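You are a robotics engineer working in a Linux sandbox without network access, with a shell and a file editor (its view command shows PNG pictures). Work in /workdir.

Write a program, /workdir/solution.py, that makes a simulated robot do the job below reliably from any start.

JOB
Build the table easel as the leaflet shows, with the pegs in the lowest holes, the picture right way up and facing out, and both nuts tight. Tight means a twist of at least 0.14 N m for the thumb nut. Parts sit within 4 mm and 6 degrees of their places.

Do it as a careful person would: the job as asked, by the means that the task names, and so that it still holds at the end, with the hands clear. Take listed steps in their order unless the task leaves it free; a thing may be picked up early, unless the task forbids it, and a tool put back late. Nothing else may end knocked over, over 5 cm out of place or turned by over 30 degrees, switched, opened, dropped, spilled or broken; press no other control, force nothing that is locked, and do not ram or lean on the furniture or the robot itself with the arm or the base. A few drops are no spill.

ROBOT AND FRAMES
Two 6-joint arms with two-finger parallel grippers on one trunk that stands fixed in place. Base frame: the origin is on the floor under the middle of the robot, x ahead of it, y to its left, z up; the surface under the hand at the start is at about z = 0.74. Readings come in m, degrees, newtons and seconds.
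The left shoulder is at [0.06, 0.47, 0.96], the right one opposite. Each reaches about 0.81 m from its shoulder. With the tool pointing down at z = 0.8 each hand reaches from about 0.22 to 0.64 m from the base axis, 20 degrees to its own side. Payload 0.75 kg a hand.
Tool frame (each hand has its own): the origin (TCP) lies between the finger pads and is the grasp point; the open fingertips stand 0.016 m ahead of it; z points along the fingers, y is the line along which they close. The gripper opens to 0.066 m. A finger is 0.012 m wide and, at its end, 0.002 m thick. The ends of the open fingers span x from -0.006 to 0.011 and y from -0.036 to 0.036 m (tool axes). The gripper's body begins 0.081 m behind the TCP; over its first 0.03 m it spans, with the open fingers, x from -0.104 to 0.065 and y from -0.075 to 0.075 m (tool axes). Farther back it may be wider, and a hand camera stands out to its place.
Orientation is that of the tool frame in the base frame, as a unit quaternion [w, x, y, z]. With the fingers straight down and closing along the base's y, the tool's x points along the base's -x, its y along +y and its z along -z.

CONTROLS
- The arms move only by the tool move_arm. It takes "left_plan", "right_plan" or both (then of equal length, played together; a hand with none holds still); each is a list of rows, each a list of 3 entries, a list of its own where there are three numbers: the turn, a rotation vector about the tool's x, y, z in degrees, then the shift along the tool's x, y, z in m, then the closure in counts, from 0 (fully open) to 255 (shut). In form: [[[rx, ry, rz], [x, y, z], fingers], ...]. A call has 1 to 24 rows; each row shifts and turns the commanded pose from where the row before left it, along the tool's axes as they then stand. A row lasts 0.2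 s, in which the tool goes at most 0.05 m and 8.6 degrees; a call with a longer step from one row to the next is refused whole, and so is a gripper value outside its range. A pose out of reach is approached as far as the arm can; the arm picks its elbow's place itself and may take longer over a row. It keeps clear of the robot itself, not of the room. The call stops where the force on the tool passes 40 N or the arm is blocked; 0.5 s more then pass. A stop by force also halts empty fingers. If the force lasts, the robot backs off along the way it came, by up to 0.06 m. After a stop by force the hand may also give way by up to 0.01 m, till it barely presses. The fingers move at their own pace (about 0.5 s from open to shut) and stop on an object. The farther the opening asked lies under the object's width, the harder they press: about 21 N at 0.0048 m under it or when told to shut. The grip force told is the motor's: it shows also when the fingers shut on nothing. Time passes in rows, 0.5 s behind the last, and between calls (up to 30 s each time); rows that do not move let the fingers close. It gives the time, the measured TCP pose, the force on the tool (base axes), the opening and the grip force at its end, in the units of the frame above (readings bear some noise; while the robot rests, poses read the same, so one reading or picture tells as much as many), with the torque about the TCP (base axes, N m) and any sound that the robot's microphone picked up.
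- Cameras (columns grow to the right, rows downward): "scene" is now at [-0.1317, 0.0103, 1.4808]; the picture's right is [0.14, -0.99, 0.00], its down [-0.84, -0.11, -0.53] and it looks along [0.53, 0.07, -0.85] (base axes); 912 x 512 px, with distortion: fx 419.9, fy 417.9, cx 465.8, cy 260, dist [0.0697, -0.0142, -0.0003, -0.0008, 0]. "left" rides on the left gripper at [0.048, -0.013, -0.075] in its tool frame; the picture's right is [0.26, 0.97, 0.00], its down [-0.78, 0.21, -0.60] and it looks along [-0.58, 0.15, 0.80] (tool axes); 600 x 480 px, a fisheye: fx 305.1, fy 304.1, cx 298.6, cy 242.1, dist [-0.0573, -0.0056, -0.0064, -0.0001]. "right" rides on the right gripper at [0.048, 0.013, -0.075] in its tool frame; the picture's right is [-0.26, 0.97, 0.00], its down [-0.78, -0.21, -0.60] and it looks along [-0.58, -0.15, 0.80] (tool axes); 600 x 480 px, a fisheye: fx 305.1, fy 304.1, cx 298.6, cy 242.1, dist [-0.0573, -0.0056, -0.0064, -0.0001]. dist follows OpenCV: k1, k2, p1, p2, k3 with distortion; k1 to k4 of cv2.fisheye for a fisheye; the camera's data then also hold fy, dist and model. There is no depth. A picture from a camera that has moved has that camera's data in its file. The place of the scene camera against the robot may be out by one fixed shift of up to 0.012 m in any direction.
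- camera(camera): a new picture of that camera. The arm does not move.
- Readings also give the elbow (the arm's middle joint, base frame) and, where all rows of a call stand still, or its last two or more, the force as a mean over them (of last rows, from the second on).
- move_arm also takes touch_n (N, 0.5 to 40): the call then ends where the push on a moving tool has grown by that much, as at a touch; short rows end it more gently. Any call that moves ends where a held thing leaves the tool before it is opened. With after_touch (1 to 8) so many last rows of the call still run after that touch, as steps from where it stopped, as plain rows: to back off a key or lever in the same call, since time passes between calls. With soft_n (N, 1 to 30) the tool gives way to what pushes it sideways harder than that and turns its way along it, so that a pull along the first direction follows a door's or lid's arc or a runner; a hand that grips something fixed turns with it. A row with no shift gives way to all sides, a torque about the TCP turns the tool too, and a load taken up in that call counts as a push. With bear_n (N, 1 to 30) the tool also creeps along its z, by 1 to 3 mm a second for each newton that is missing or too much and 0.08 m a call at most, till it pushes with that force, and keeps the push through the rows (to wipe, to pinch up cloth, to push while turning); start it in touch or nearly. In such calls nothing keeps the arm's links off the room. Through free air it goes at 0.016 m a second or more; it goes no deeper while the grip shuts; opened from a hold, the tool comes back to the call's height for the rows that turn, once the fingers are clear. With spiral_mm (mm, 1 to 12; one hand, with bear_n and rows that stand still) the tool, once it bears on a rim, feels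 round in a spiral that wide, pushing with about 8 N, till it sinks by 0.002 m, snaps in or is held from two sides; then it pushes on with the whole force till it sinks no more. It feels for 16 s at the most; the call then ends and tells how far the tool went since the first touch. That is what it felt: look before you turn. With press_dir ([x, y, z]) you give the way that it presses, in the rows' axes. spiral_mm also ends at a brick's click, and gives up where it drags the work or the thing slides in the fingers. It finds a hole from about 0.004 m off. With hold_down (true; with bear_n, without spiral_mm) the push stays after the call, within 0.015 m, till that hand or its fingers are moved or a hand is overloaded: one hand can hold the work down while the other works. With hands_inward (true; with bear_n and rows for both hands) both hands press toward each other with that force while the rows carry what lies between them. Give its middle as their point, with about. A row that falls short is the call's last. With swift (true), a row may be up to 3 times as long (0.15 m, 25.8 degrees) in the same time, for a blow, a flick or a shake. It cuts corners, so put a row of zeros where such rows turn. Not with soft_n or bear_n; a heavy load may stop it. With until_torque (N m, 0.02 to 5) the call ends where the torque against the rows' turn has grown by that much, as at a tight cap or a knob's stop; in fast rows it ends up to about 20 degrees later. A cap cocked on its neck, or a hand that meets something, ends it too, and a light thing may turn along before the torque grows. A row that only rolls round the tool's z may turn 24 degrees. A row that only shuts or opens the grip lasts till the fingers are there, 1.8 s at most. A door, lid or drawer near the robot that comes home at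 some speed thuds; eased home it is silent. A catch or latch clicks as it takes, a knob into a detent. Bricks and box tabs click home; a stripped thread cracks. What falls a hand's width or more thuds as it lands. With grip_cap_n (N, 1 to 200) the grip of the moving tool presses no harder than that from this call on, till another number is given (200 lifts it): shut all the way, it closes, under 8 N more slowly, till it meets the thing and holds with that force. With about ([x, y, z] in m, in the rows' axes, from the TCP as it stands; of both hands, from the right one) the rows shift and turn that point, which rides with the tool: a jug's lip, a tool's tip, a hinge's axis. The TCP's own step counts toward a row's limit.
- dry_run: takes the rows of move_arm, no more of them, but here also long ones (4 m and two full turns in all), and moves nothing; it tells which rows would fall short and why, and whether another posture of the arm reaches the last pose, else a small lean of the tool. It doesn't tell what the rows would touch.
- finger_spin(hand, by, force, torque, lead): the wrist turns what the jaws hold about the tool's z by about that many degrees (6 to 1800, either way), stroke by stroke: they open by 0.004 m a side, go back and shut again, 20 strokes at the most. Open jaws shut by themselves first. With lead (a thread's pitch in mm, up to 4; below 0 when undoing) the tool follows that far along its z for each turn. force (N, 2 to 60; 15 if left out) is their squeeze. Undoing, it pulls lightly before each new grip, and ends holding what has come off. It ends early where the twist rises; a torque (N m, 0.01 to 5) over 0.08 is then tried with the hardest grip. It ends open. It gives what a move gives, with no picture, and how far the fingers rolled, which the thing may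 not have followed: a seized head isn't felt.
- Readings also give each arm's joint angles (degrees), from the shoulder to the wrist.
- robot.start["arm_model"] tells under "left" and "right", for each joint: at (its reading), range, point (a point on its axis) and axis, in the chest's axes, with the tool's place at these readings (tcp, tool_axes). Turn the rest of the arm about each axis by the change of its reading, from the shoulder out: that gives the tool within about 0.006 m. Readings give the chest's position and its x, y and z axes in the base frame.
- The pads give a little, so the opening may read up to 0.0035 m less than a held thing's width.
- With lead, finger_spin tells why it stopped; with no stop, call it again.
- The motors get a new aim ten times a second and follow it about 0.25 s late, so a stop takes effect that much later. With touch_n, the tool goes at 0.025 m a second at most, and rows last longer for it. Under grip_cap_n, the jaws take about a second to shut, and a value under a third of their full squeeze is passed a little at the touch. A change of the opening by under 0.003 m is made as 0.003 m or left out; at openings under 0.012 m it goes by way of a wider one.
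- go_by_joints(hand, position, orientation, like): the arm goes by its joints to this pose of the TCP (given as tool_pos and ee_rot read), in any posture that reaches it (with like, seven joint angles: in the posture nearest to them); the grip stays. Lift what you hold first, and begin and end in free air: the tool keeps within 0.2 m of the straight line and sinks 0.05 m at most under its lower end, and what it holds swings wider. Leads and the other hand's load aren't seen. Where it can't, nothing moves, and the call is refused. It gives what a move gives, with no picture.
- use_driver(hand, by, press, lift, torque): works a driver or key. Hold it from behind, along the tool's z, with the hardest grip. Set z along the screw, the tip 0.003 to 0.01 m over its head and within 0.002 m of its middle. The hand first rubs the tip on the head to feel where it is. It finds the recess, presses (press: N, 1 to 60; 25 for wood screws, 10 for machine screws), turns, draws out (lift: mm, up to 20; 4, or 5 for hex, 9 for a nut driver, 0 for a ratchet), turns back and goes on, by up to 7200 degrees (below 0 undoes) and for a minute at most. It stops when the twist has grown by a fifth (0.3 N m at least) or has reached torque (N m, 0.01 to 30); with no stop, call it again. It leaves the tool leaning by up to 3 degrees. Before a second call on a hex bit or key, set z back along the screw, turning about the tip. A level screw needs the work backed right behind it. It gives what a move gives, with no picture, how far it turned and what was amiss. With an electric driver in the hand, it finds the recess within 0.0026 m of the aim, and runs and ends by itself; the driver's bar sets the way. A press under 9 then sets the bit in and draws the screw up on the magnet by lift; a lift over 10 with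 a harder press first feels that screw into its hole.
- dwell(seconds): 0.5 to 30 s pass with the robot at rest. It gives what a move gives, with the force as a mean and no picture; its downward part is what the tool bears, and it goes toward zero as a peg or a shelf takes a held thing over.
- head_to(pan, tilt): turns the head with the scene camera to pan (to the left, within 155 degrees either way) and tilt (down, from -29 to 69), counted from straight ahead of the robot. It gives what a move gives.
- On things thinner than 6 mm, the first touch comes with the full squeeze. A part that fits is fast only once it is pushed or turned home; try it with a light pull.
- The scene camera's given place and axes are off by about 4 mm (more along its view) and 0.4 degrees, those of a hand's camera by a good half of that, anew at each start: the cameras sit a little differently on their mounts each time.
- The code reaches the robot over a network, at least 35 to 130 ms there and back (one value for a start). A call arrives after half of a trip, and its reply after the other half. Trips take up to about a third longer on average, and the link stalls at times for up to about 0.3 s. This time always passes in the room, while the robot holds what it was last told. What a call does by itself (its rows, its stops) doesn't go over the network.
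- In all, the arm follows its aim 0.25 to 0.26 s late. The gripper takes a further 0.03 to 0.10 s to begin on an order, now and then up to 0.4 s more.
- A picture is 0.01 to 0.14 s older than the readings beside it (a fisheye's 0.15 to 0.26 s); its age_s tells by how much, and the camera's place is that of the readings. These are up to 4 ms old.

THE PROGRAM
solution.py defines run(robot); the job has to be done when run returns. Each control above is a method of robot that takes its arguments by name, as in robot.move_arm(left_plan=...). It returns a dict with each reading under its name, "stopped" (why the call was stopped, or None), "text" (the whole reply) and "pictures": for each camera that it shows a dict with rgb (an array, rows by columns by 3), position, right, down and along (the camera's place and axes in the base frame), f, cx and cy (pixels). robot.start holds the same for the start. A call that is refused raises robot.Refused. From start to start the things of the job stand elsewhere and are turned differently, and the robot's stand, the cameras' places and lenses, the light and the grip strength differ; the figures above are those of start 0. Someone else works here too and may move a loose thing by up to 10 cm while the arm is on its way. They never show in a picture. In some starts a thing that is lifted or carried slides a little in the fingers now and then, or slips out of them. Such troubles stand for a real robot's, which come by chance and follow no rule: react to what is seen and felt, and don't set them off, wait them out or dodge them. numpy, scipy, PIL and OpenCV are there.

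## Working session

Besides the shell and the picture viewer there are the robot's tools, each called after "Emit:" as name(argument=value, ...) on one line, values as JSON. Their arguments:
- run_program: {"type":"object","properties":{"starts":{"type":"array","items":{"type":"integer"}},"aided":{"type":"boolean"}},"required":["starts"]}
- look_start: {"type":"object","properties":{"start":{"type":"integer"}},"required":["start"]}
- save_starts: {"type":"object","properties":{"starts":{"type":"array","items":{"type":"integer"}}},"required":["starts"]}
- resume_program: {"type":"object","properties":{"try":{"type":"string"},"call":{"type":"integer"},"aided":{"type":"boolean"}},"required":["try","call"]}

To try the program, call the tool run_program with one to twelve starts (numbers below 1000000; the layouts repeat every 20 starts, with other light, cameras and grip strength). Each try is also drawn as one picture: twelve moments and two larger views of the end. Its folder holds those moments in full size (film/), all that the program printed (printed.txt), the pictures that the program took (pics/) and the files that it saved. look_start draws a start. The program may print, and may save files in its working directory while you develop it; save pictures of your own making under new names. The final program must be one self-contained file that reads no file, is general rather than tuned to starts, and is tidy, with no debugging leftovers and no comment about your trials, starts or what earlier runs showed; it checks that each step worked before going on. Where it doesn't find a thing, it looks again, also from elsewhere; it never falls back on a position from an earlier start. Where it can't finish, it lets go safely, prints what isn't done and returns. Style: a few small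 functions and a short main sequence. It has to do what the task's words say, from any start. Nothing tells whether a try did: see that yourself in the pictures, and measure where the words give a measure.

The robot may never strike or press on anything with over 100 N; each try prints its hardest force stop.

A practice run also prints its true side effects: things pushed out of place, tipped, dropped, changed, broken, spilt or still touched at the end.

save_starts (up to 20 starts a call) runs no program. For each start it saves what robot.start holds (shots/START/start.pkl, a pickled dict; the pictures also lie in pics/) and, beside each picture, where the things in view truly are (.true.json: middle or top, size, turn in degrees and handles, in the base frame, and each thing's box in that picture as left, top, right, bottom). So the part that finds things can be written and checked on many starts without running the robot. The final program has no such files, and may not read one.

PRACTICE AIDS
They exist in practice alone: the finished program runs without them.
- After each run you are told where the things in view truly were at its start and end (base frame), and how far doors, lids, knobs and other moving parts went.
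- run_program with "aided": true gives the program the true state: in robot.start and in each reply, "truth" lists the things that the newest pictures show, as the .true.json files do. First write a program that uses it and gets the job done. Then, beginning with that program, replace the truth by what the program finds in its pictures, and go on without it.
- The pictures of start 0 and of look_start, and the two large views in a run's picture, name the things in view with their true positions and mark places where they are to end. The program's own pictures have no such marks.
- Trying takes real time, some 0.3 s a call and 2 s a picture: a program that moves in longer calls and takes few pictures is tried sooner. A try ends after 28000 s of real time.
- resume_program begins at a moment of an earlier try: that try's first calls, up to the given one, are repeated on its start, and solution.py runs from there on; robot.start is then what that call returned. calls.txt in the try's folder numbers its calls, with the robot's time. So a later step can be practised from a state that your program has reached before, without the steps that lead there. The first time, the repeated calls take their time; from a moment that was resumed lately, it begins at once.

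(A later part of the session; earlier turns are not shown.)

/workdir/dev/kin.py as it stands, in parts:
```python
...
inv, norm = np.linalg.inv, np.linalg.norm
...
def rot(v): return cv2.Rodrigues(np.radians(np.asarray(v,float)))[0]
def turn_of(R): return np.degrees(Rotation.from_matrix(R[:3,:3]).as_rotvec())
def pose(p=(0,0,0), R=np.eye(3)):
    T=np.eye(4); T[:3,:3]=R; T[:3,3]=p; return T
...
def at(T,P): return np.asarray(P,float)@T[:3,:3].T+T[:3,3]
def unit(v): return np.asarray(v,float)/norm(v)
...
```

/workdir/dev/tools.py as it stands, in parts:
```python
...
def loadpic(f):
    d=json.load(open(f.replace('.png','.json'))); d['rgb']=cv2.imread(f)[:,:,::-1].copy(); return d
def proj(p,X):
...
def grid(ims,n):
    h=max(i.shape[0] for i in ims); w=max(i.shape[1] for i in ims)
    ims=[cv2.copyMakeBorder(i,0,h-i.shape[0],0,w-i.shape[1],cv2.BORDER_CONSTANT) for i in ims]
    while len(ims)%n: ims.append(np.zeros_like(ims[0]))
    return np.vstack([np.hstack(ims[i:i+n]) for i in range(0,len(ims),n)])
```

```bash
cd /workdir; python3 -c "
import sys; sys.path.insert(0,'dev')
from kin import *
np.set_printoptions(precision=2,suppress=True,linewidth=200)
L=pickle.load(open('runs/005_start1/log.pkl','rb'))
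for k,h,T,r in L[1:32]:
    if k!='pic': print(r['t'],T[:3,3],r['right_tool_pos'],r['right_joint angles'],r['right_elbow'],r['left_tool_pos'],r['left_joint angles'][:4])
print([r['text'] for k,h,T,r in L if r['stopped']][0][-700:])
from tools import *
ims=[l[3]['pictures'][l[1]]['rgb'][::-1,::-1,::-1].copy() for l in L if l[0]=='pic' and l[1]!='scene']
cv2.imwrite('v/a.png',grid(ims[:3],3))
"
```

```text
2.9 [ 380. -200.  950.] [0.3787, -0.201, 0.9348] [43.8, 5.9, 0.0, 109.1, -10.0, 49.6, 29.5] [0.1251, -0.408, 1.2519] [0.3502, 0.4493, 0.9921] [4.1, -10.0, 0.0, 114.2]
3.6 [ 380. -200.  950.] [0.3796, -0.2016, 0.9349] [43.8, 5.9, 0.0, 109.2, -10.4, 49.3, 29.4] [0.1251, -0.408, 1.2519] [0.3501, 0.4493, 0.992] [4.1, -10.0, 0.0, 114.3]
4.5 [ 376.82 -199.8   946.35] [0.3763, -0.2008, 0.933] [44.2, 5.8, 0.0, 109.7, -10.5, 49.2, 30.0] [0.124, -0.408, 1.2519] [0.35, 0.4493, 0.992] [4.1, -10.0, 0.0, 114.3]
5.4 [ 373.61 -199.63  942.74] [0.3737, -0.2009, 0.9314] [44.3, 5.8, 0.0, 110.0, -10.2, 49.3, 30.1] [0.1239, -0.407, 1.252] [0.3499, 0.4494, 0.992] [4.1, -10.0, 0.0, 114.3]
6.2 [ 370.38 -199.51  939.16] [0.3707, -0.2008, 0.9309] [44.5, 5.8, 0.0, 110.0, -9.8, 49.9, 30.2] [0.1241, -0.4068, 1.253] [0.3499, 0.4494, 0.992] [4.0, -10.1, 0.0, 114.3]
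6.9 [ 367.12 -199.44  935.63] [0.3679, -0.2, 0.9293] [44.9, 5.7, 0.0, 110.3, -9.7, 49.9, 30.4] [0.1231, -0.4068, 1.253] [0.3498, 0.4494, 0.992] [4.0, -10.1, 0.0, 114.3]
7.7 [ 360.55 -199.4   928.68] [0.3608, -0.2011, 0.9246] [45.3, 5.7, 0.0, 111.0, -9.3, 50.4, 31.1] [0.1231, -0.4068, 1.253] [0.3498, 0.4495, 0.992] [4.0, -10.1, 0.0, 114.4]
8.4 [ 353.9  -199.54  921.9 ] [0.3549, -0.1997, 0.9211] [45.9, 6.0, 0.0, 111.2, -8.9, 50.9, 31.8] [0.1229, -0.405, 1.252] [0.3497, 0.4495, 0.992] [4.0, -10.1, 0.0, 114.4]
9.2 [ 350.55 -199.67  918.56] [0.351, -0.2, 0.9177] [46.1, 6.2, 0.0, 111.5, -8.2, 51.3, 31.8] [0.1241, -0.4041, 1.252] [0.3497, 0.4495, 0.992] [4.0, -10.1, 0.0, 114.4]
10.0 [ 347.18 -199.84  915.27] [0.3481, -0.2004, 0.9153] [46.3, 6.3, 0.0, 111.9, -8.0, 51.3, 31.9] [0.1241, -0.4041, 1.252] [0.3497, 0.4493, 0.9923] [4.0, -10.1, 0.0, 114.4]
10.8 [ 350.55 -199.67  918.56] [0.3482, -0.2007, 0.9151] [46.3, 6.3, 0.0, 111.9, -8.1, 51.3, 31.9] [0.1241, -0.4041, 1.252] [0.3497, 0.4493, 0.9923] [4.0, -10.2, 0.0, 114.4]
11.7 [ 353.9  -199.54  921.9 ] [0.35, -0.2014, 0.9154] [46.1, 6.3, 0.0, 111.8, -8.3, 51.1, 31.5] [0.1241, -0.4041, 1.252] [0.3497, 0.4494, 0.9923] [4.0, -10.2, 0.0, 114.4]
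12.6 [ 357.24 -199.45  925.27] [0.3534, -0.2015, 0.9174] [45.8, 6.3, 0.0, 111.5, -8.6, 51.1, 31.4] [0.1241, -0.4041, 1.252] [0.3496, 0.4494, 0.9923] [4.0, -10.2, 0.0, 114.4]
13.3 [ 360.55 -199.4   928.68] [0.3556, -0.2021, 0.9177] [45.7, 6.3, 0.0, 111.4, -9.0, 50.9, 31.3] [0.1241, -0.4041, 1.252] [0.3496, 0.4494, 0.9924] [4.0, -10.2, 0.0, 114.4]
14.1 [ 363.85 -199.4   932.14] [0.3585, -0.2024, 0.919] [45.5, 6.3, 0.0, 111.3, -9.4, 50.6, 31.0] [0.1251, -0.4039, 1.2519] [0.3496, 0.4494, 0.9924] [4.0, -10.2, 0.0, 114.4]
14.9 [ 367.12 -199.44  935.63] [0.3611, -0.203, 0.9201] [45.1, 6.3, 0.0, 111.1, -9.3, 50.3, 30.8] [0.1251, -0.4048, 1.2522] [0.3496, 0.4494, 0.9924] [4.0, -10.2, 0.0, 114.5]
15.7 [ 370.38 -199.51  939.16] [0.3646, -0.2027, 0.9219] [44.8, 6.3, 0.0, 110.9, -9.4, 50.0, 30.2] [0.1251, -0.4048, 1.2522] [0.3495, 0.4494, 0.9925] [4.0, -10.2, 0.0, 114.5]
16.4 [ 373.61 -199.63  942.74] [0.3671, -0.2025, 0.924] [44.7, 6.3, 0.0, 110.6, -9.8, 49.9, 30.1] [0.1251, -0.4048, 1.2522] [0.3495, 0.4494, 0.9925] [4.0, -10.3, 0.0, 114.5]
17.2 [ 376.82 -199.8   946.35] [0.3714, -0.2026, 0.9274] [44.4, 6.2, 0.0, 110.1, -10.0, 49.8, 30.0] [0.1249, -0.4061, 1.2521] [0.3495, 0.4495, 0.9926] [4.0, -10.3, 0.0, 114.5]
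18.0 [ 380. -200.  950.] [0.3742, -0.2017, 0.9305] [44.3, 5.9, 0.0, 110.0, -10.4, 49.3, 29.8] [0.124, -0.407, 1.2518] [0.3495, 0.4495, 0.9926] [4.0, -10.3, 0.0, 114.5]
18.7 [ 383.16 -200.25  953.69] [0.3779, -0.2016, 0.9341] [44.0, 5.7, 0.0, 109.6, -10.6, 49.2, 29.6] [0.1237, -0.408, 1.253] [0.3495, 0.4495, 0.9926] [4.0, -10.3, 0.0, 114.5]
19.5 [ 386.29 -200.53  957.41] [0.3807, -0.2022, 0.9372] [43.7, 5.5, 0.0, 109.3, -10.8, 49.1, 29.4] [0.1239, -0.4089, 1.253] [0.3495, 0.4495, 0.9927] [4.0, -10.3, 0.0, 114.5]
20.3 [ 392.48 -201.24  964.98] [0.3874, -0.2026, 0.9443] [43.3, 5.0, 0.0, 108.9, -11.5, 48.4, 28.9] [0.1221, -0.4111, 1.2541] [0.3495, 0.4495, 0.9927] [4.0, -10.3, 0.0, 114.5]
21.0 [ 392.48 -201.24  964.98] [0.3878, -0.2025, 0.9448] [43.3, 5.0, 0.0, 108.8, -11.5, 48.4, 28.9] [0.1221, -0.4111, 1.2541] [0.3494, 0.4495, 0.9928] [4.0, -10.3, 0.0, 114.5]
21.8 [ 392.48 -201.24  964.98] [0.3881, -0.2025, 0.9454] [43.2, 5.0, 0.0, 108.8, -11.5, 48.4, 28.9] [0.1221, -0.4111, 1.2541] [0.3494, 0.4495, 0.9928] [4.0, -10.3, 0.0, 114.5]
22.9 [ 353.9  -199.54  921.9 ] [0.3542, -0.1993, 0.9202] [46.0, 5.9, 0.0, 111.6, -8.9, 50.4, 31.8] [0.123, -0.405, 1.252] [0.3494, 0.4495, 0.9928] [4.0, -10.4, 0.0, 114.5]
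23.8 [ 392.48 -201.24  964.98] [0.3862, -0.2041, 0.9445] [43.2, 4.8, 0.0, 109.1, -11.4, 48.6, 28.9] [0.121, -0.4121, 1.254] [0.3492, 0.4496, 0.9929] [4.0, -10.4, 0.0, 114.5]
24.6 [ 404.52 -203.14  980.55] [0.3998, -0.2049, 0.9596] [42.1, 3.9, 0.0, 108.0, -12.1, 47.5, 27.7] [0.1189, -0.417, 1.255] [0.3491, 0.4496, 0.9929] [4.0, -10.4, 0.0, 114.5]
25.4 [ 380. -200.  950.] [0.3812, -0.2025, 0.9485] [43.6, 3.8, 0.0, 109.6, -10.6, 48.7, 29.1] [0.1171, -0.4151, 1.2549] [0.3491, 0.4496, 0.9929] [3.9, -10.4, 0.0, 114.5]
30.9 [ 380. -200.  950.] [0.3794, -0.2028, 0.9467] [43.8, 3.9, 0.0, 109.8, -10.6, 48.9, 29.3] [0.1171, -0.4151, 1.2549] [0.349, 0.4497, 0.993] [3.9, -10.5, 0.0, 114.6]
33.7 [461. -70. 900.] [0.4585, -0.0735, 0.8918] [44.8, 49.0, 0.0, 44.9, 0.2, 86.9, -44.8] [0.2481, -0.283, 1.112] [0.349, 0.4497, 0.9931] [3.9, -10.5, 0.0, 114.6]
t_ee_rot: [-0.015, 0.709, -0.705, 0.003]
right_contact_force: [-1.3, -3.5, -0.7]
right_mean force: [1.41, 1.48, 24.3]
right_wrist_torque: [0.12, -0.23, 0.07]
right_grip_width: 0.0126
right_grip_force: 0.0
right_joint angles: [45.1, 52.6, 0.0, 52.5, -0.3, 73.2, -45.2]
right_elbow: [0.254, -0.2759, 1.095]
right joints allow a turn about the tool's z of: [220.0, -130.0]
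chest position: [-0.0001, 0.0001, 0.96]
chest axes: [[1.0, 0.0, 0.0], [0.0, 1.0, 0.0], [0.0, 0.0, 1.0]]
head pan, tilt: [11.6, 58.6]
stops so far: 1, the hardest at 40 N
stopped in row 1 (right hand): the force on the tool passed its limit at 40 N (the readings are from after the stop); the commanded pose is now the measured one
```

View /workdir/v/a.png

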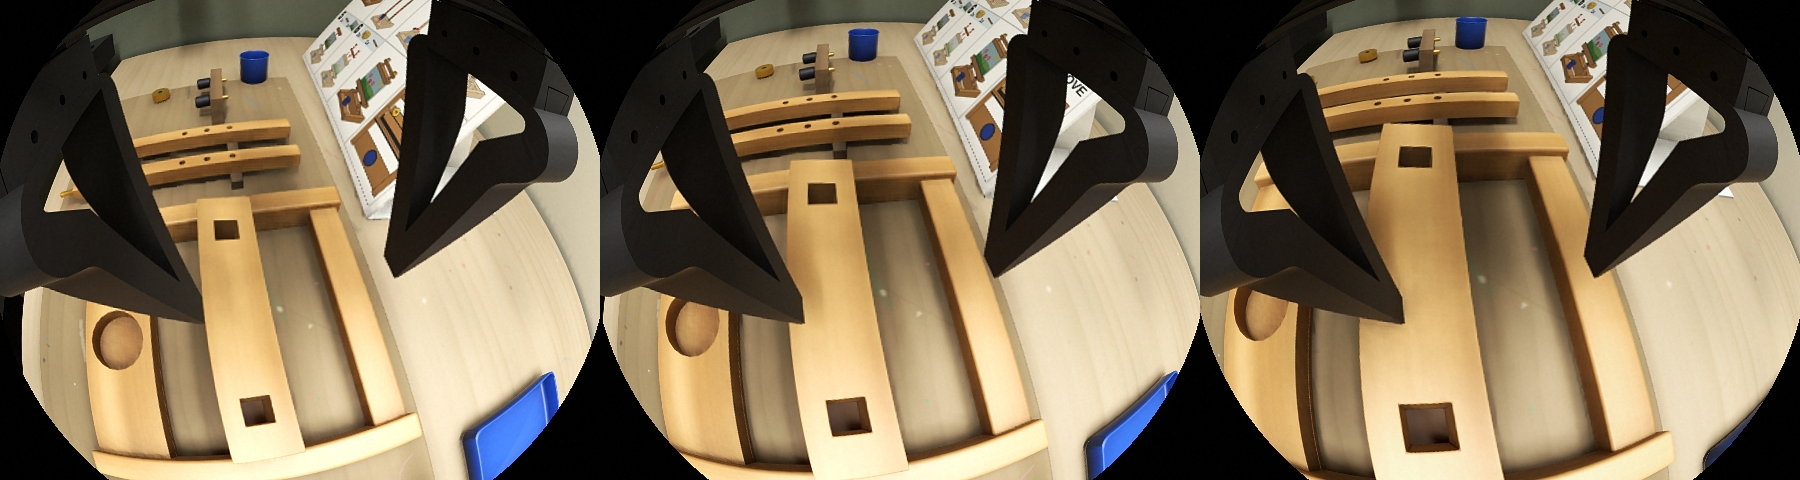

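```bash
cd /workdir; cat >> dev/tools.py <<'EOF'
def ortho(p,z,x0,x1,y0,y1,s=3,C=None,org=(0,0)):
    "top view, x up, y left; mm"
    if C is None:
        C=np.eye(4); C[:3,:3]=np.array([p['right'],p['down'],p['along']]).T; C[:3,3]=np.array(p['position'])*1000
    xs=np.arange(x1,x0,-1/s); ys=np.arange(y1,y0,-1/s); Yy,Xx=np.meshgrid(ys,xs)
    W=np.stack([Xx+org[0],Yy+org[1],np.full_like(Xx,z)],-1)
    m=proj(p,(W-C[:3,3])@C[:3,:3]).astype(np.float32)
    im=cv2.remap(np.ascontiguousarray(p['rgb'][:,:,::-1]),m[...,0],m[...,1],cv2.INTER_CUBIC)
    for x in range(int(np.ceil(x0/20))*20,x1,20):
        v=int((x1-x)*s); cv2.line(im,(0,v),(8,v),(255,0,0),1); cv2.putText(im,str(x),(10,v+4),0,0.4,(255,0,0),1)
        for y in range(int(np.ceil(y0/20))*20,y1,20): cv2.circle(im,(int((y1-y)*s),v),1,(255,0,0),-1)
    for y in range(int(np.ceil(y0/20))*20,y1,20):
        u=int((y1-y)*s); cv2.line(im,(u,0),(u,8),(255,0,0),1); cv2.putText(im,str(y),(u-12,20),0,0.35,(255,0,0),1)
    return im
EOF
python3 -c "
import sys; sys.path.insert(0,'dev')
from tools import *
p=loadpic('shots/0/pics/000_scene.png')
cv2.imwrite('v/a.png',ortho(p,773,-170,190,-400,400,2.3,org=(339,50)))
"
```

```text
(no output)
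```

View /workdir/v/a.png

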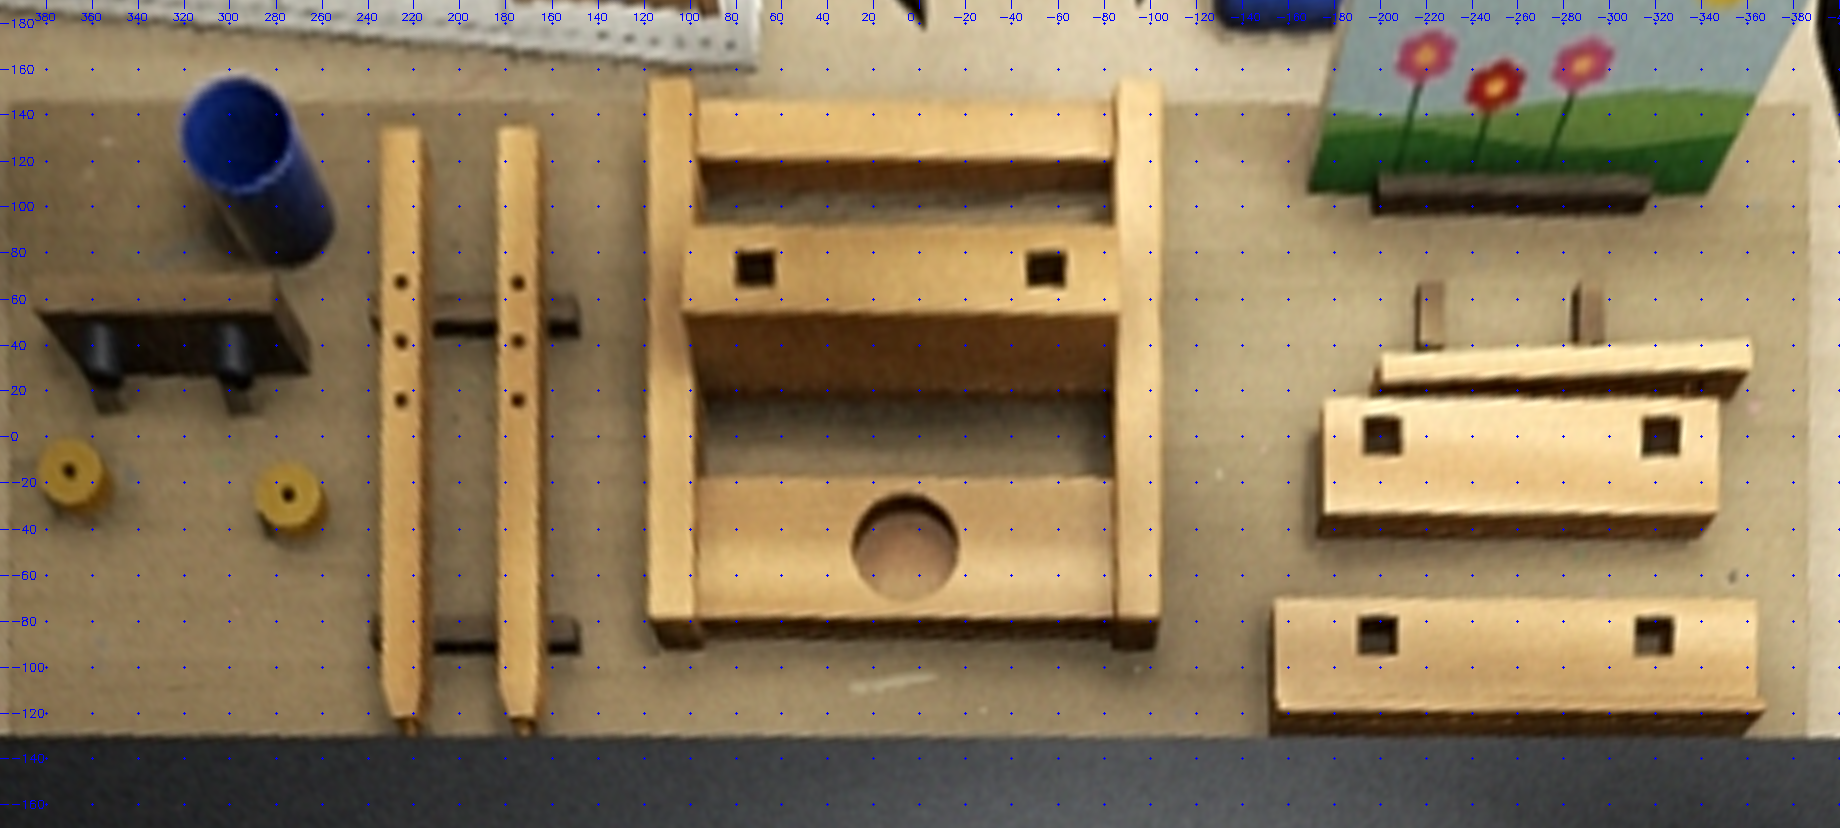

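```bash
cd /workdir; cat > dev/vis0.py <<'EOF'
from kin import *
from scipy.spatial import ConvexHull
from itertools import product, combinations
def box(x,y,z): return np.array(list(product(x,y,z)),float)
def ring(r,z,n=24):
    a=np.arange(n)*2*np.pi/n; return np.c_[r*np.cos(a),r*np.sin(a),np.full(n,z)]
def drum(r,z0,z1,n=24,r1=None): return np.vstack([ring(r,z0,n),ring(r1 or r,z1,n)])
def square(s,z): return np.array([[s,s,2*z],[-s,s,2*z],[-s,-s,2*z],[s,-s,2*z]])/2
class Shape:
    def __init__(s,solids,holes=(),step=3.):
        s.V=np.vstack(list(solids)+list(holes)); E=[]; s.planes=[]; s.solids=solids; o=0
        for V in solids:
            H=ConvexHull(V); s.planes.append(np.unique(H.equations.round(5),axis=0))
            for f,g in ((f,g) for f in range(len(H.simplices)) for g in H.neighbors[f] if g>f):
                a,b=H.equations[[f,g],:3]
                if a@b<0.999:
                    i,j=np.intersect1d(H.simplices[f],H.simplices[g]); E.append((o+i,o+j,a,b,1 if a@b>0.8 else 0))
            o+=len(V)
        for V in holes:
            n=unit(np.cross(V[1]-V[0],V[2]-V[1]))
            E+=[(o+i,o+(i+1)%len(V),n,n,2) for i in range(len(V))]; o+=len(V)
        rows=[]
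        for i,j,a,b,k in E:
            n=max(1,round(norm(s.V[j]-s.V[i])/(step/2 if k==2 else step)))
            rows+=[(i,j,(m+0.5)/n,*a,*b,k,m) for m in range(n)]
        R=np.array(rows); s.i,s.j,s.t,s.A,s.B,s.kind=R[:,0].astype(int),R[:,1].astype(int),R[:,2:3],R[:,3:6],R[:,6:9],R[:,9]
        s.P=s.points(s.V); s.T=s.V[s.j]-s.V[s.i]; s.T/=norm(s.T,axis=1)[:,None]
        inside=sum(((s.P@Q[:,:3].T+Q[:,3]).max(1)<0.2).astype(int) for Q in s.planes)
        s.ok=(inside<=1)|(s.kind==2)
    def points(s,V): return V[s.i]+s.t*(V[s.j]-V[s.i])
def hidden(P,C,planes,margin=-0.4):
    out=np.zeros(len(P),bool)
    for Q in planes:
        a=Q[:,:3]@C+Q[:,3]-margin; b=P@Q[:,:3].T+Q[:,3]-margin
        with np.errstate(all='ignore'): t=a/(a-b)
        lo=np.where((a>0),np.where(b<0,t,2),0).max(1); hi=np.where((a<=0)&(b>0),t,1).min(1)
        out|=lo<hi
    return out
def project(p,P):
    d=p['dist']
    if p['model']=='fisheye':
        r=np.hypot(P[...,0],P[...,1])+1e-9; t=np.arctan2(r,P[...,2]); t=np.minimum(t,1.35); t2=t*t
        k=t*(1+t2*(d[0]+t2*(d[1]+t2*(d[2]+t2*d[3]))))/r; u,v=P[...,0]*k,P[...,1]*k
    else:
        x,y=P[...,0]/P[...,2],P[...,1]/P[...,2]; r2=x*x+y*y; k=1+r2*(d[0]+r2*(d[1]+r2*d[4]))
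        u=x*k+2*d[2]*x*y+d[3]*(r2+2*x*x); v=y*k+d[2]*(r2+2*y*y)+2*d[3]*x*y
    return np.stack([p['f']*u+p['cx'],p['fy']*v+p['cy']],-1)
def campose(p): return pose(np.array(p['position'])*1000,np.array([p['right'],p['down'],p['along']]).T)
def sample(img,U):
    U=U.astype(np.float32); return cv2.remap(img,U[...,0],U[...,1],cv2.INTER_LINEAR,borderMode=cv2.BORDER_REPLICATE)
def prep(p):
    img=np.sqrt(p['rgb'].astype(np.float32)/255)
    p['img']=cv2.GaussianBlur(img,(0,0),0.7)
    dark=(cv2.GaussianBlur(p['rgb'],(0,0),1).max(2)<60).astype(np.uint8)
    n,lab=cv2.connectedComponents(cv2.morphologyEx(dark,cv2.MORPH_OPEN,np.ones((7,7))))
    m=np.isin(lab,[l for l in (lab[-1,0],lab[-1,-1],lab[0,0],lab[0,-1]) if l]) if p['model']=='fisheye' else dark*0
    p['mask']=cv2.dilate(m.astype(np.uint8),np.ones((9,9))).astype(np.float32)
    return p
def visible(p,C,S,T,scene):
    c=at(inv(T),C[:3,3]); a=((c-S.P)*S.A).sum(1); b=((c-S.P)*S.B).sum(1); dist=norm(c-S.P,axis=1)
    ok=S.ok&np.where(S.kind==1,a*b<0,np.maximum(a,b)>0.1*dist)
    idx=np.flatnonzero(ok); M=inv(C)@T; Pc=at(M,S.P[idx]); U=project(p,Pc); h,w=p['rgb'].shape[:2]
    ok=(U[:,0]>4)&(U[:,0]<w-5)&(U[:,1]>4)&(U[:,1]<h-5)&(Pc[:,2]>0.4*norm(Pc,axis=1))
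    idx,U=idx[ok],U[ok]
    if len(idx): idx=idx[sample(p['mask'],U[None])[0]<0.5]
    for S2,T2 in scene:
        if len(idx):
            K=inv(T2); idx=idx[~hidden(at(K@T,S.P[idx]),at(K,C[:3,3]),S2.planes)]
    return idx
def profile(p,U,N,r):
    o=np.arange(-r-1.5,r+2); Tn=N[:,::-1]*[1,-1]
    v=sum(sample(p['img'],U[:,None]+o[:,None]*N[:,None]+k*Tn[:,None]) for k in(-1.2,0,1.2))/3
    return norm(np.diff(v,axis=1),axis=2)
def nearest_edge(p,U,N,r):
    g=profile(p,U,N,r); a,b,c=g[:,:-2],g[:,1:-1],g[:,2:]
    off=np.arange(-r,r+1)+np.clip(0.5*(a-c)/np.minimum(a-2*b+c,-1e-6),-.5,.5)
    s=np.where((b>=a)&(b>c)&(b>0.015),b/(b+0.05)*np.exp(-(off/r)**2),0); k=s.argmax(1); i=np.arange(len(U))
    return off[i,k],np.where(s[i,k]>0,b[i,k]/(b[i,k]+0.05),0)
def step(d): return pose(d[:3],rot(d[3:]))
EOF
cat > dev/cal.py <<'EOF'
from vis0 import *
from tools import grid
import json,os,sys
np.set_printoptions(precision=2,suppress=True,linewidth=200)
D0=dict(rw=90,rh=30,fx0=-110,fx1=-52,fz0=5,fz1=22,px=-80,pr=23.5,bx=30,bz=51,bw=18,bd=45,lean=10,ms=17.5,my=60,mx=0,rx0=86,rx1=110,rz0=5,rz1=24,
 ul=250,ut=232,uw=5,sr=2.5,h1=65,hs=25,hr=3,
 lt=17,lh=11.5,ls=17.5,llw=5,ly=60,ct=14,ch=9.5,cs=17.5,clw=5,cy=60,hy=60,hh=3.5,
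 r1x=50,r2x=-90,rrw=6,rry=45,rrh=12,phx0=43,phx1=57,phy=50,phh=40,kx0=105,kx1=116,ky=60,kh=12,hrx=12,hry=35,hrw=5,
 pk=20,pkr=8,pr2=2.5,nz=6,nr=14,nh=2.7,nc=8,potr=23,potr0=21.5,bt=9)
def model(d):
    g=type('G',(),d); M={}
    beam=pose((g.bx,0,g.bz),rot(Y*g.lean))
    M['base']=([box((-115,115),(s*g.rw,s*110),(0,g.rh)) for s in(1,-1)]+[box((g.fx0,g.fx1),(-g.rw,g.rw),(g.fz0,g.fz1)),box((g.rx0,g.rx1),(-g.rw,g.rw),(g.rz0,g.rz1)),at(beam,box((-g.bw,g.bw),(-g.rw,g.rw),(-g.bd,0)))],
       [ring(g.pr,g.fz1)+(g.px,0,0)]+[at(beam,square(g.ms,0)+(g.mx,s*g.my,0)) for s in(1,-1)],pose((30,0,0)))
    up=([np.vstack([box((-8,8),(-8,8),(0,g.ut)),square(2*g.uw,g.ul)]),drum(g.sr,g.ul,272,12)],[at(pose((0,0,g.h1+k*g.hs),rot(Y*90)),ring(g.hr,8,12)) for k in range(3)])
    for k,y in enumerate((165,215)): M['up%d'%k]=(*up,pose((125,y,20),rot(Y*-90)))
    M['ledge']=([box((-26.5,26.5),(-105,105),(0,g.lt)),box((-26.5,-26.5+g.llw),(-105,105),(g.lt,25))],[square(g.ls,g.lt)+(g.lh,s*g.ly,0) for s in(1,-1)],pose((-96,-265,0)))
    M['clamp']=([box((-24.5,24.5),(-85,85),(20-g.ct,20)),box((-24.5,-24.5+g.clw),(-85,85),(0,20-g.ct))],[square(g.cs,20)+(g.ch,s*g.cy,0) for s in(1,-1)],pose((-12,-265,3)))
    M['rail']=([box((-11,11),(-80,80),(0,12))],[ring(g.hh,12,12)+(0,s*g.hy,0) for s in(1,-1)],pose((60,-265,9)))
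    M['canvas']=([box((-7.5,7.5),(-89,89),(0,127))],[],pose((125,-265,0)))
    M['board']=([box((-160,160),(-400,400),(-g.bt,0))]+[box((x-g.rrw,x+g.rrw),(190-g.rry,190+g.rry),(0.5,g.rrh)) for x in(g.r1x,g.r2x)]+[box((g.phx0,g.phx1),(315-g.phy,315+g.phy),(0.5,g.phh)),box((g.kx0,g.kx1),(-265-g.ky,-265+g.ky),(0.5,g.kh))]+[box((60-g.hrx,60+g.hrx),(-265+s*g.hry-g.hrw,-265+s*g.hry+g.hrw),(0.5,9)) for s in(1,-1)],[],pose())
    for k,y in enumerate((287,343)): M['peg%d'%k]=([drum(g.pkr,-21.5,g.pk-21.5),drum(g.pr2,g.pk-21.5,21.5,12)],[],pose((39,y,28),rot(Y*86)))
    for k,c in enumerate(((-120,299,0),(-44,364,0))): M['nut%d'%k]=([drum(g.nr,g.nz,15),drum(g.nc,0,g.nz)],[ring(g.nh,15,12)],pose(c))
    M['pot']=([drum(g.potr0,0,46,r1=g.potr)],[],pose((105,397,0)))
    return M
FREE={'base':[.3,.3,.01,.01,.01,.1],'up0':[.2,.3,.3,.1,.02,.3],'up1':[.2,.3,.3,.1,.02,.3],'ledge':[.3,.3,.01,.01,.01,.1],'clamp':[.3,.3,.5,.1,1,.1],'rail':[.3,.3,.3,.1,.1,.1],'canvas':[.5,.3,.01,.01,1,.1],'board':[1e-3]*6,'peg0':[.4,.3,.4,.5,2,.01],'peg1':[.4,.3,.4,.5,2,.01],'nut0':[.4,.4,.01,.01,.01,.01],'nut1':[.4,.4,.01,.01,.01,.01],'pot':[.4,.4,.01,.01,.01,.01]}
ORG=pose((389,-50,749))
def points(p,C,S,T):
    sc=[(S[k],T[k]) for k in S]
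    return {k:visible(p,C,S[k],T[k],sc) for k in S}
def uvn(p,M,P,Tn):
    U=project(p,at(M,P)); d=project(p,at(M,P+0.1*Tn))-U; L=norm(d,axis=1); return U,(d/L[:,None])[:,::-1]*[1,-1],L*10
def draw(p,C,S,T,s=2):
    im=cv2.resize(p['rgb'][:,:,::-1],None,fx=s,fy=s,interpolation=cv2.INTER_CUBIC)
    for k,i in points(p,C,S,T).items():
        for u in project(p,at(inv(C)@T[k],S[k].P[i])): cv2.circle(im,tuple(np.round(((u+.5)*s-.5)*4).astype(int)),3,(255,0,255) if k=='board' else (255,0,0),-1,cv2.LINE_AA,2)
    return im[::-1,::-1]
def coarse(p,C,S,T,rng):
    I=points(p,C,S,T); P=np.vstack([at(T[k],S[k].P[i]) for k,i in I.items()]); Tn=np.vstack([S[k].T[i]@T[k][:3,:3].T for k,i in I.items()])
    sel=rng.permutation(len(P))[:400]; P,Tn=P[sel],Tn[sel]
    gx=cv2.Sobel(p['img'],-1,1,0)/8; gy=cv2.Sobel(p['img'],-1,0,1)/8
    maps=[norm(gx*np.cos(a)+gy*np.sin(a),axis=2).astype(np.float32) for a in np.arange(8)*np.pi/8]
    maps=[m/(m+0.04)*(1-p['mask']) for m in maps]
    U,N,_=uvn(p,inv(C),P,Tn); o=np.round(np.arctan2(N[:,1],N[:,0])/np.pi*8).astype(int)%8
    h,w=maps[0].shape; best=C; sig=np.array([8,8,8,2.5,2.5,2.5]); 
    pop=rng.normal(size=(4000,6))*sig
    for blur,sh in ((5,.35),(3,.2),(2,.1),(1.2,.05),(1,.03)):
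        Mp=np.stack([(lambda b:b-cv2.GaussianBlur(b,(0,0),blur*3))(cv2.GaussianBlur(m,(0,0),blur)) for m in maps])
        R=Rotation.from_rotvec(np.radians(pop[:,3:])).as_matrix(); Pc=at(inv(C),P)
        Q=np.einsum('nij,nki->nkj',R,Pc[None]-pop[:,None,:3]); U=np.round(project(p,Q)).astype(int)
        sc=Mp[o[None],U[...,1].clip(0,h-1),U[...,0].clip(0,w-1)].mean(1); top=np.argsort(-sc)[:20]
        best=pop[top[0]]; pop=np.repeat(pop[top],100,0); pop[1:]+=rng.normal(size=(1999,6))*sig*sh
    return C@step(best)
def build(d):
    M=model(d); return {k:Shape(v[0],v[1]) for k,v in M.items()},{k:ORG@v[2] for k,v in M.items()}
def ba(pics,Cs,d,dT,radii,names):
    for r in radii:
        S,T0=build(d); T={k:T0[k]@step(dT[k]) for k in S}; keys=list(S)
        dV=[]
        for n in names:
            M=model({**d,n:d[n]+0.01}); dV.append({k:(S[k].points(np.vstack(M[k][0]+M[k][1]))-S[k].P)*100 for k in S})
        n0=6*len(pics); n1=n0+6*len(keys); n=n1+len(names); H=np.zeros((n,n)); b=np.zeros(n); res=[]
        for v,(p,C) in enumerate(zip(pics,Cs)):
            for k,i in points(p,C,S,T).items():
                if not len(i): continue
                M=inv(C)@T[k]; P=S[k].P[i]; U,N,L=uvn(p,M,P,S[k].T[i]); e,w=nearest_edge(p,U,N,r)
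                Pc=at(M,P); G=np.stack([((project(p,Pc+0.01*a)-U)*N).sum(1)*100 for a in np.eye(3)],1); Gb=G@M[:3,:3]
                J=np.zeros((len(i),n)); J[:,6*v:6*v+6]=-np.c_[G,np.cross(Pc,G)*np.pi/180]; j=n0+6*keys.index(k); J[:,j:j+6]=np.c_[Gb,np.cross(P,Gb)*np.pi/180]
                for m in range(len(names)): J[:,n1+m]=(dV[m][k][i]*Gb).sum(1)
                res.append(e[w>0]); w=w*np.minimum(L*3/5,1)/(1+(e/(r/4))**2)/max(r/4,.5)**2
                H+=J.T@(J*w[:,None]); b+=J.T@(w*e)
        for v,(p,C) in enumerate(zip(pics,Cs)):
            s=np.array([15,15,15,4,4,4.]); e=inv(C)@campose(p); H[6*v:6*v+6,6*v:6*v+6]+=np.diag(1/s**2); b[6*v:6*v+6]+=np.r_[e[:3,3],turn_of(e)]/s**2
        for j,k in enumerate(keys):
            s=np.array(FREE[k])*.2; j=n0+6*j; H[j:j+6,j:j+6]+=np.diag(1/s**2); b[j:j+6]-=dT[k]/s**2
        H[n1:,n1:]+=np.eye(len(names))*.3
        x=np.linalg.solve(H,b)
        for v in range(len(pics)): Cs[v]=Cs[v]@step(x[6*v:6*v+6])
        for j,k in enumerate(keys): dT[k]=dT[k]+x[n0+6*j:n0+6*j+6]
        for m,nm in enumerate(names): d[nm]+=x[n1+m]
        print(r,np.median(np.abs(np.concatenate(res))),len(np.concatenate(res)),flush=True)
    return S,T
def load():
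    L=pickle.load(open('/workdir/runs/004_start1/log.pkl','rb'))
    return [prep(l[3]['pictures'][l[1]]) for l in L if l[0]=='pic' and l[1]!='scene']
if __name__=='__main__':
    pics=load(); d=dict(D0); S,T=build(d); rng=np.random.default_rng(0)
    Cs=[coarse(p,campose(p),S,T,rng) for p in pics]
    dT={k:np.zeros(6) for k in S}
    ba(pics,Cs,d,dT,[8,6,4],[])
    for v,(p,C) in enumerate(zip(pics,Cs)): e=inv(campose(p))@C; print(v,C[:3,3]-campose(p)[:3,3],turn_of(C[:3,:3]@campose(p)[:3,:3].T))
    pickle.dump((Cs,d,dT),open('/workdir/dev/cal.pkl','wb'))
    cv2.imwrite('/workdir/v/a.png',grid([draw(pics[v],Cs[v],S,T,1.5) for v in (3,6,18,23)],2))
EOF
cd dev; time python3 cal.py
```

```text
8 0.908274982124567 51546
6 0.7444796562194824 50966
4 0.6591570973396301 49989
0 [-3.46  1.16 -8.41] [ 2.22 -1.65 -1.79]
1 [ 0.18  0.21 -1.52] [ 2.06 -1.34 -2.73]
2 [ 0.74 -3.88 -3.71] [ 2.31 -1.47 -3.22]
3 [ 4.19 -2.18 -4.98] [ 1.98 -1.94 -3.07]
4 [ 7.8  -5.81 -5.52] [ 2.75 -1.73 -4.42]
5 [ 0.36  5.29 -7.01] [ 1.32 -2.81 -4.13]
6 [ 1.14  0.33 -5.24] [ 2.15 -1.64 -3.41]
7 [-4.37 -2.29 -9.39] [ 2.21 -2.14 -3.6 ]
8 [-0.42  1.8  -3.44] [ 1.61 -1.56 -4.06]
9 [ 1.83  0.26 -5.18] [ 1.35 -1.95 -4.17]
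10 [-1.37 -1.25 -5.51] [ 1.8  -1.47 -3.86]
11 [-0.18  1.72 -5.81] [ 1.84 -0.79 -3.77]
12 [ 0.53 -3.59 -4.6 ] [ 2.58  0.02 -3.99]
13 [ 3.13 -1.34 -3.16] [ 2.47 -0.02 -2.77]
14 [ 4.37  2.96 -2.36] [ 1.97 -0.94 -3.6 ]
15 [ 2.94  1.16 -5.67] [ 1.73 -1.53 -5.63]
16 [3.69 9.93 2.94] [-0.55 -1.65 -3.19]
17 [-5.02  5.97 -4.4 ] [-3.24 -5.59  1.66]
18 [-3.41 12.39  4.16] [-4.78 -4.06  3.54]
19 [ 1.84  5.03 -4.94] [-4.07 -3.95  7.32]
20 [-5.41  1.12  9.39] [-3.68 -3.19  6.46]
21 [-0.18  6.55  1.24] [-1.64 -1.29  6.32]
22 [-3.88  4.33  1.42] [-4.07 -0.98  5.23]
23 [-8.58  3.01  0.68] [-4.41 -0.86  6.56]
24 [-4.05  1.42 -0.95] [-3.54 -2.43  8.35]
25 [-1.71  4.87 -0.2 ] [-5.3  -1.08  5.33]
26 [ 0.67  7.96 -9.68] [-5.9  -0.45  4.77]
27 [-3.74 -5.78  2.82] [-3.6  -3.04  3.42]
real	0m31.752s
user	0m32.664s
sys	0m2.306s
```

View /workdir/v/a.png

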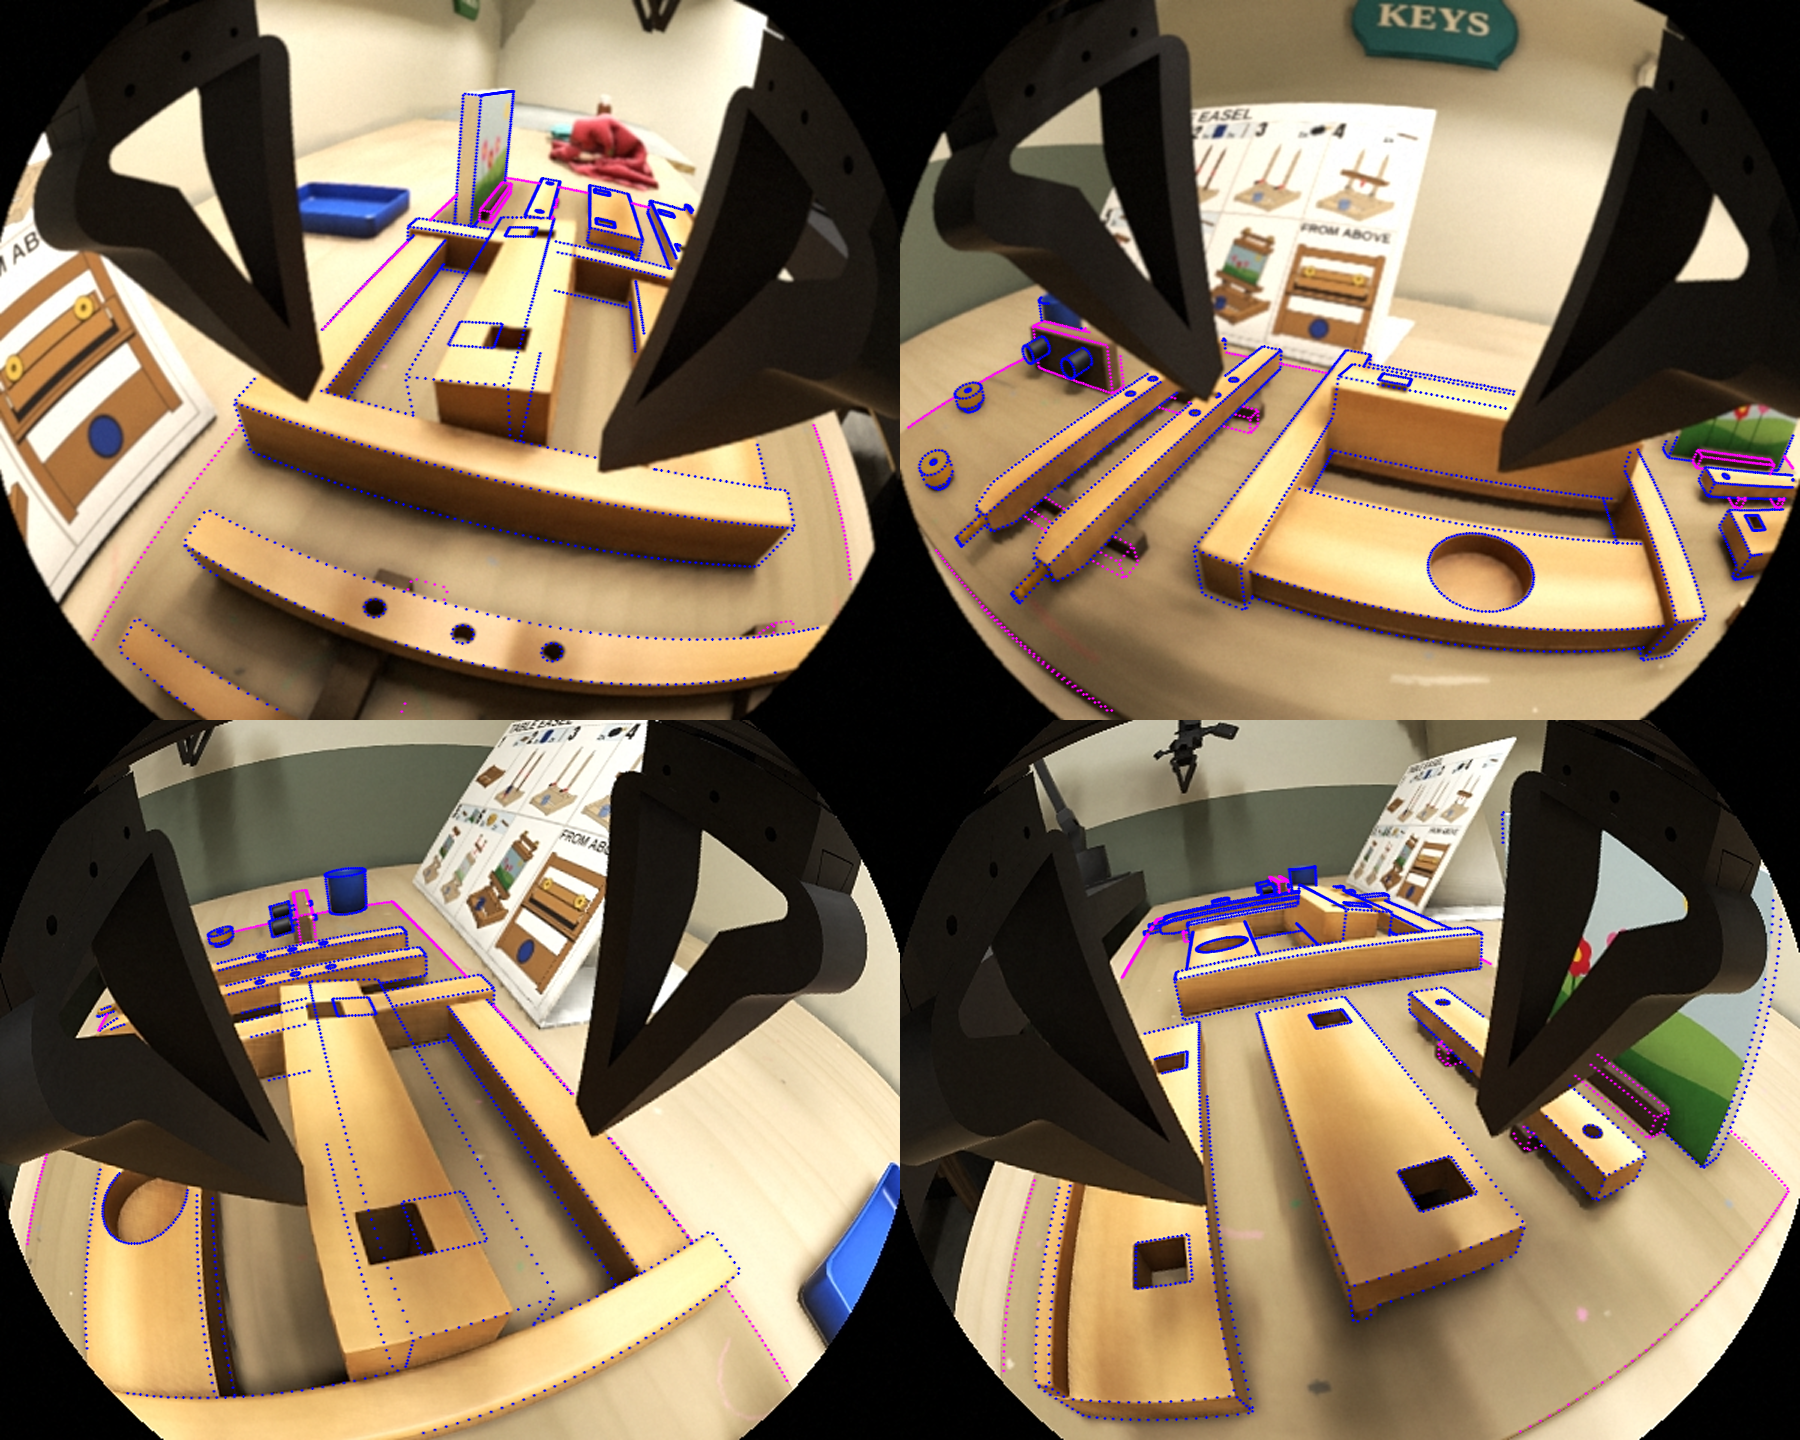

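```bash
cd /workdir/dev; cat > cal2.py <<'EOF'
from cal import *
pics=load(); Cs,d,dT=pickle.load(open('cal.pkl','rb'))
d.update(bx=18,r1x=60,r2x=-80,lean=8); dT={k:np.zeros(6) for k in dT}
ba(pics,Cs,d,dT,[8,8],[])
S,T=ba(pics,Cs,d,dT,[8,6,6,4,4,3,3,2,2,2,2],list(d))
print({k:round(float(v),2) for k,v in d.items()})
for k in dT: print(k,dT[k])
pickle.dump((Cs,d,dT),open('/workdir/dev/cal2.pkl','wb'))
cv2.imwrite('/workdir/v/a.png',grid([draw(pics[v],Cs[v],S,T,1.5) for v in (3,10,9,23)],2))
EOF
time python3 cal2.py
```

```text
8 0.7565092295408249 52942
8 0.7412928640842438 52973
8 0.7424239814281464 52954
6 0.4366281032562256 52507
6 0.3697526156902313 52555
4 0.33748264610767365 52230
4 0.3234170824289322 52260
3 0.314988374710083 52033
3 0.3083820641040802 52025
2 0.2990718483924866 51247
2 0.292480930685997 51278
2 0.29010534286499023 51228
2 0.28919723629951477 51222
{'rw': 90.15, 'rh': 28.49, 'fx0': -110.35, 'fx1': -50.03, 'fz0': 1.89, 'fz1': 20.35, 'px': -80.13, 'pr': 23.08, 'bx': 16.31, 'bz': 51.18, 'bw': 20.08, 'bd': 45.74, 'lean': 7.63, 'ms': 15.95, 'my': 60.16, 'mx': 0.17, 'rx0': 85.6, 'rx1': 110.61, 'rz0': 4.99, 'rz1': 22.55, 'ul': 250.38, 'ut': 238.95, 'uw': 4.55, 'sr': 2.45, 'h1': 66.74, 'hs': 25.04, 'hr': 2.59, 'lt': 15.86, 'lh': 10.34, 'ls': 17.13, 'llw': 6.63, 'ly': 60.07, 'ct': 13.49, 'ch': 8.49, 'cs': 17.0, 'clw': 6.08, 'cy': 60.12, 'hy': 60.13, 'hh': 3.83, 'r1x': 60.44, 'r2x': -80.01, 'rrw': 5.97, 'rry': 44.52, 'rrh': 10.9, 'phx0': 37.17, 'phx1': 53.27, 'phy': 49.49, 'phh': 39.41, 'kx0': 108.78, 'kx1': 116.94, 'ky': 59.88, 'kh': 13.34, 'hrx': 14.17, 'hry': 35.1, 'hrw': 5.71, 'pk': 18.0, 'pkr': 7.56, 'pr2': 0.95, 'nz': 5.04, 'nr': 14.07, 'nh': 2.84, 'nc': 8.53, 'potr': 22.7, 'potr0': 19.98, 'bt': 8.82}
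base [ 0.07 -0.08  0.   -0.   -0.   -0.06]
up0 [-0.01  0.24  0.04 -0.03  0.    0.14]
up1 [-0.02  0.2   0.06 -0.04  0.    0.14]
ledge [-0.   -0.09 -0.    0.   -0.   -0.03]
clamp [ 0.29 -0.1  -0.15 -0.02 -0.3   0.01]
rail [-0.06 -0.13 -0.04 -0.02 -0.01  0.01]
canvas [ 0.27  0.06 -0.   -0.   -0.33 -0.01]
board [-0. -0. -0. -0.  0. -0.]
peg0 [ 0.05  0.03  0.19  0.06 -0.81 -0.  ]
peg1 [ 0.01  0.01  0.12  0.02 -0.24  0.  ]
nut0 [-0.11  0.08 -0.   -0.   -0.    0.  ]
nut1 [-0.07  0.19  0.   -0.   -0.    0.  ]
pot [-0.    0.15 -0.   -0.   -0.    0.  ]
real	0m20.728s
user	0m38.358s
sys	0m0.327s
```

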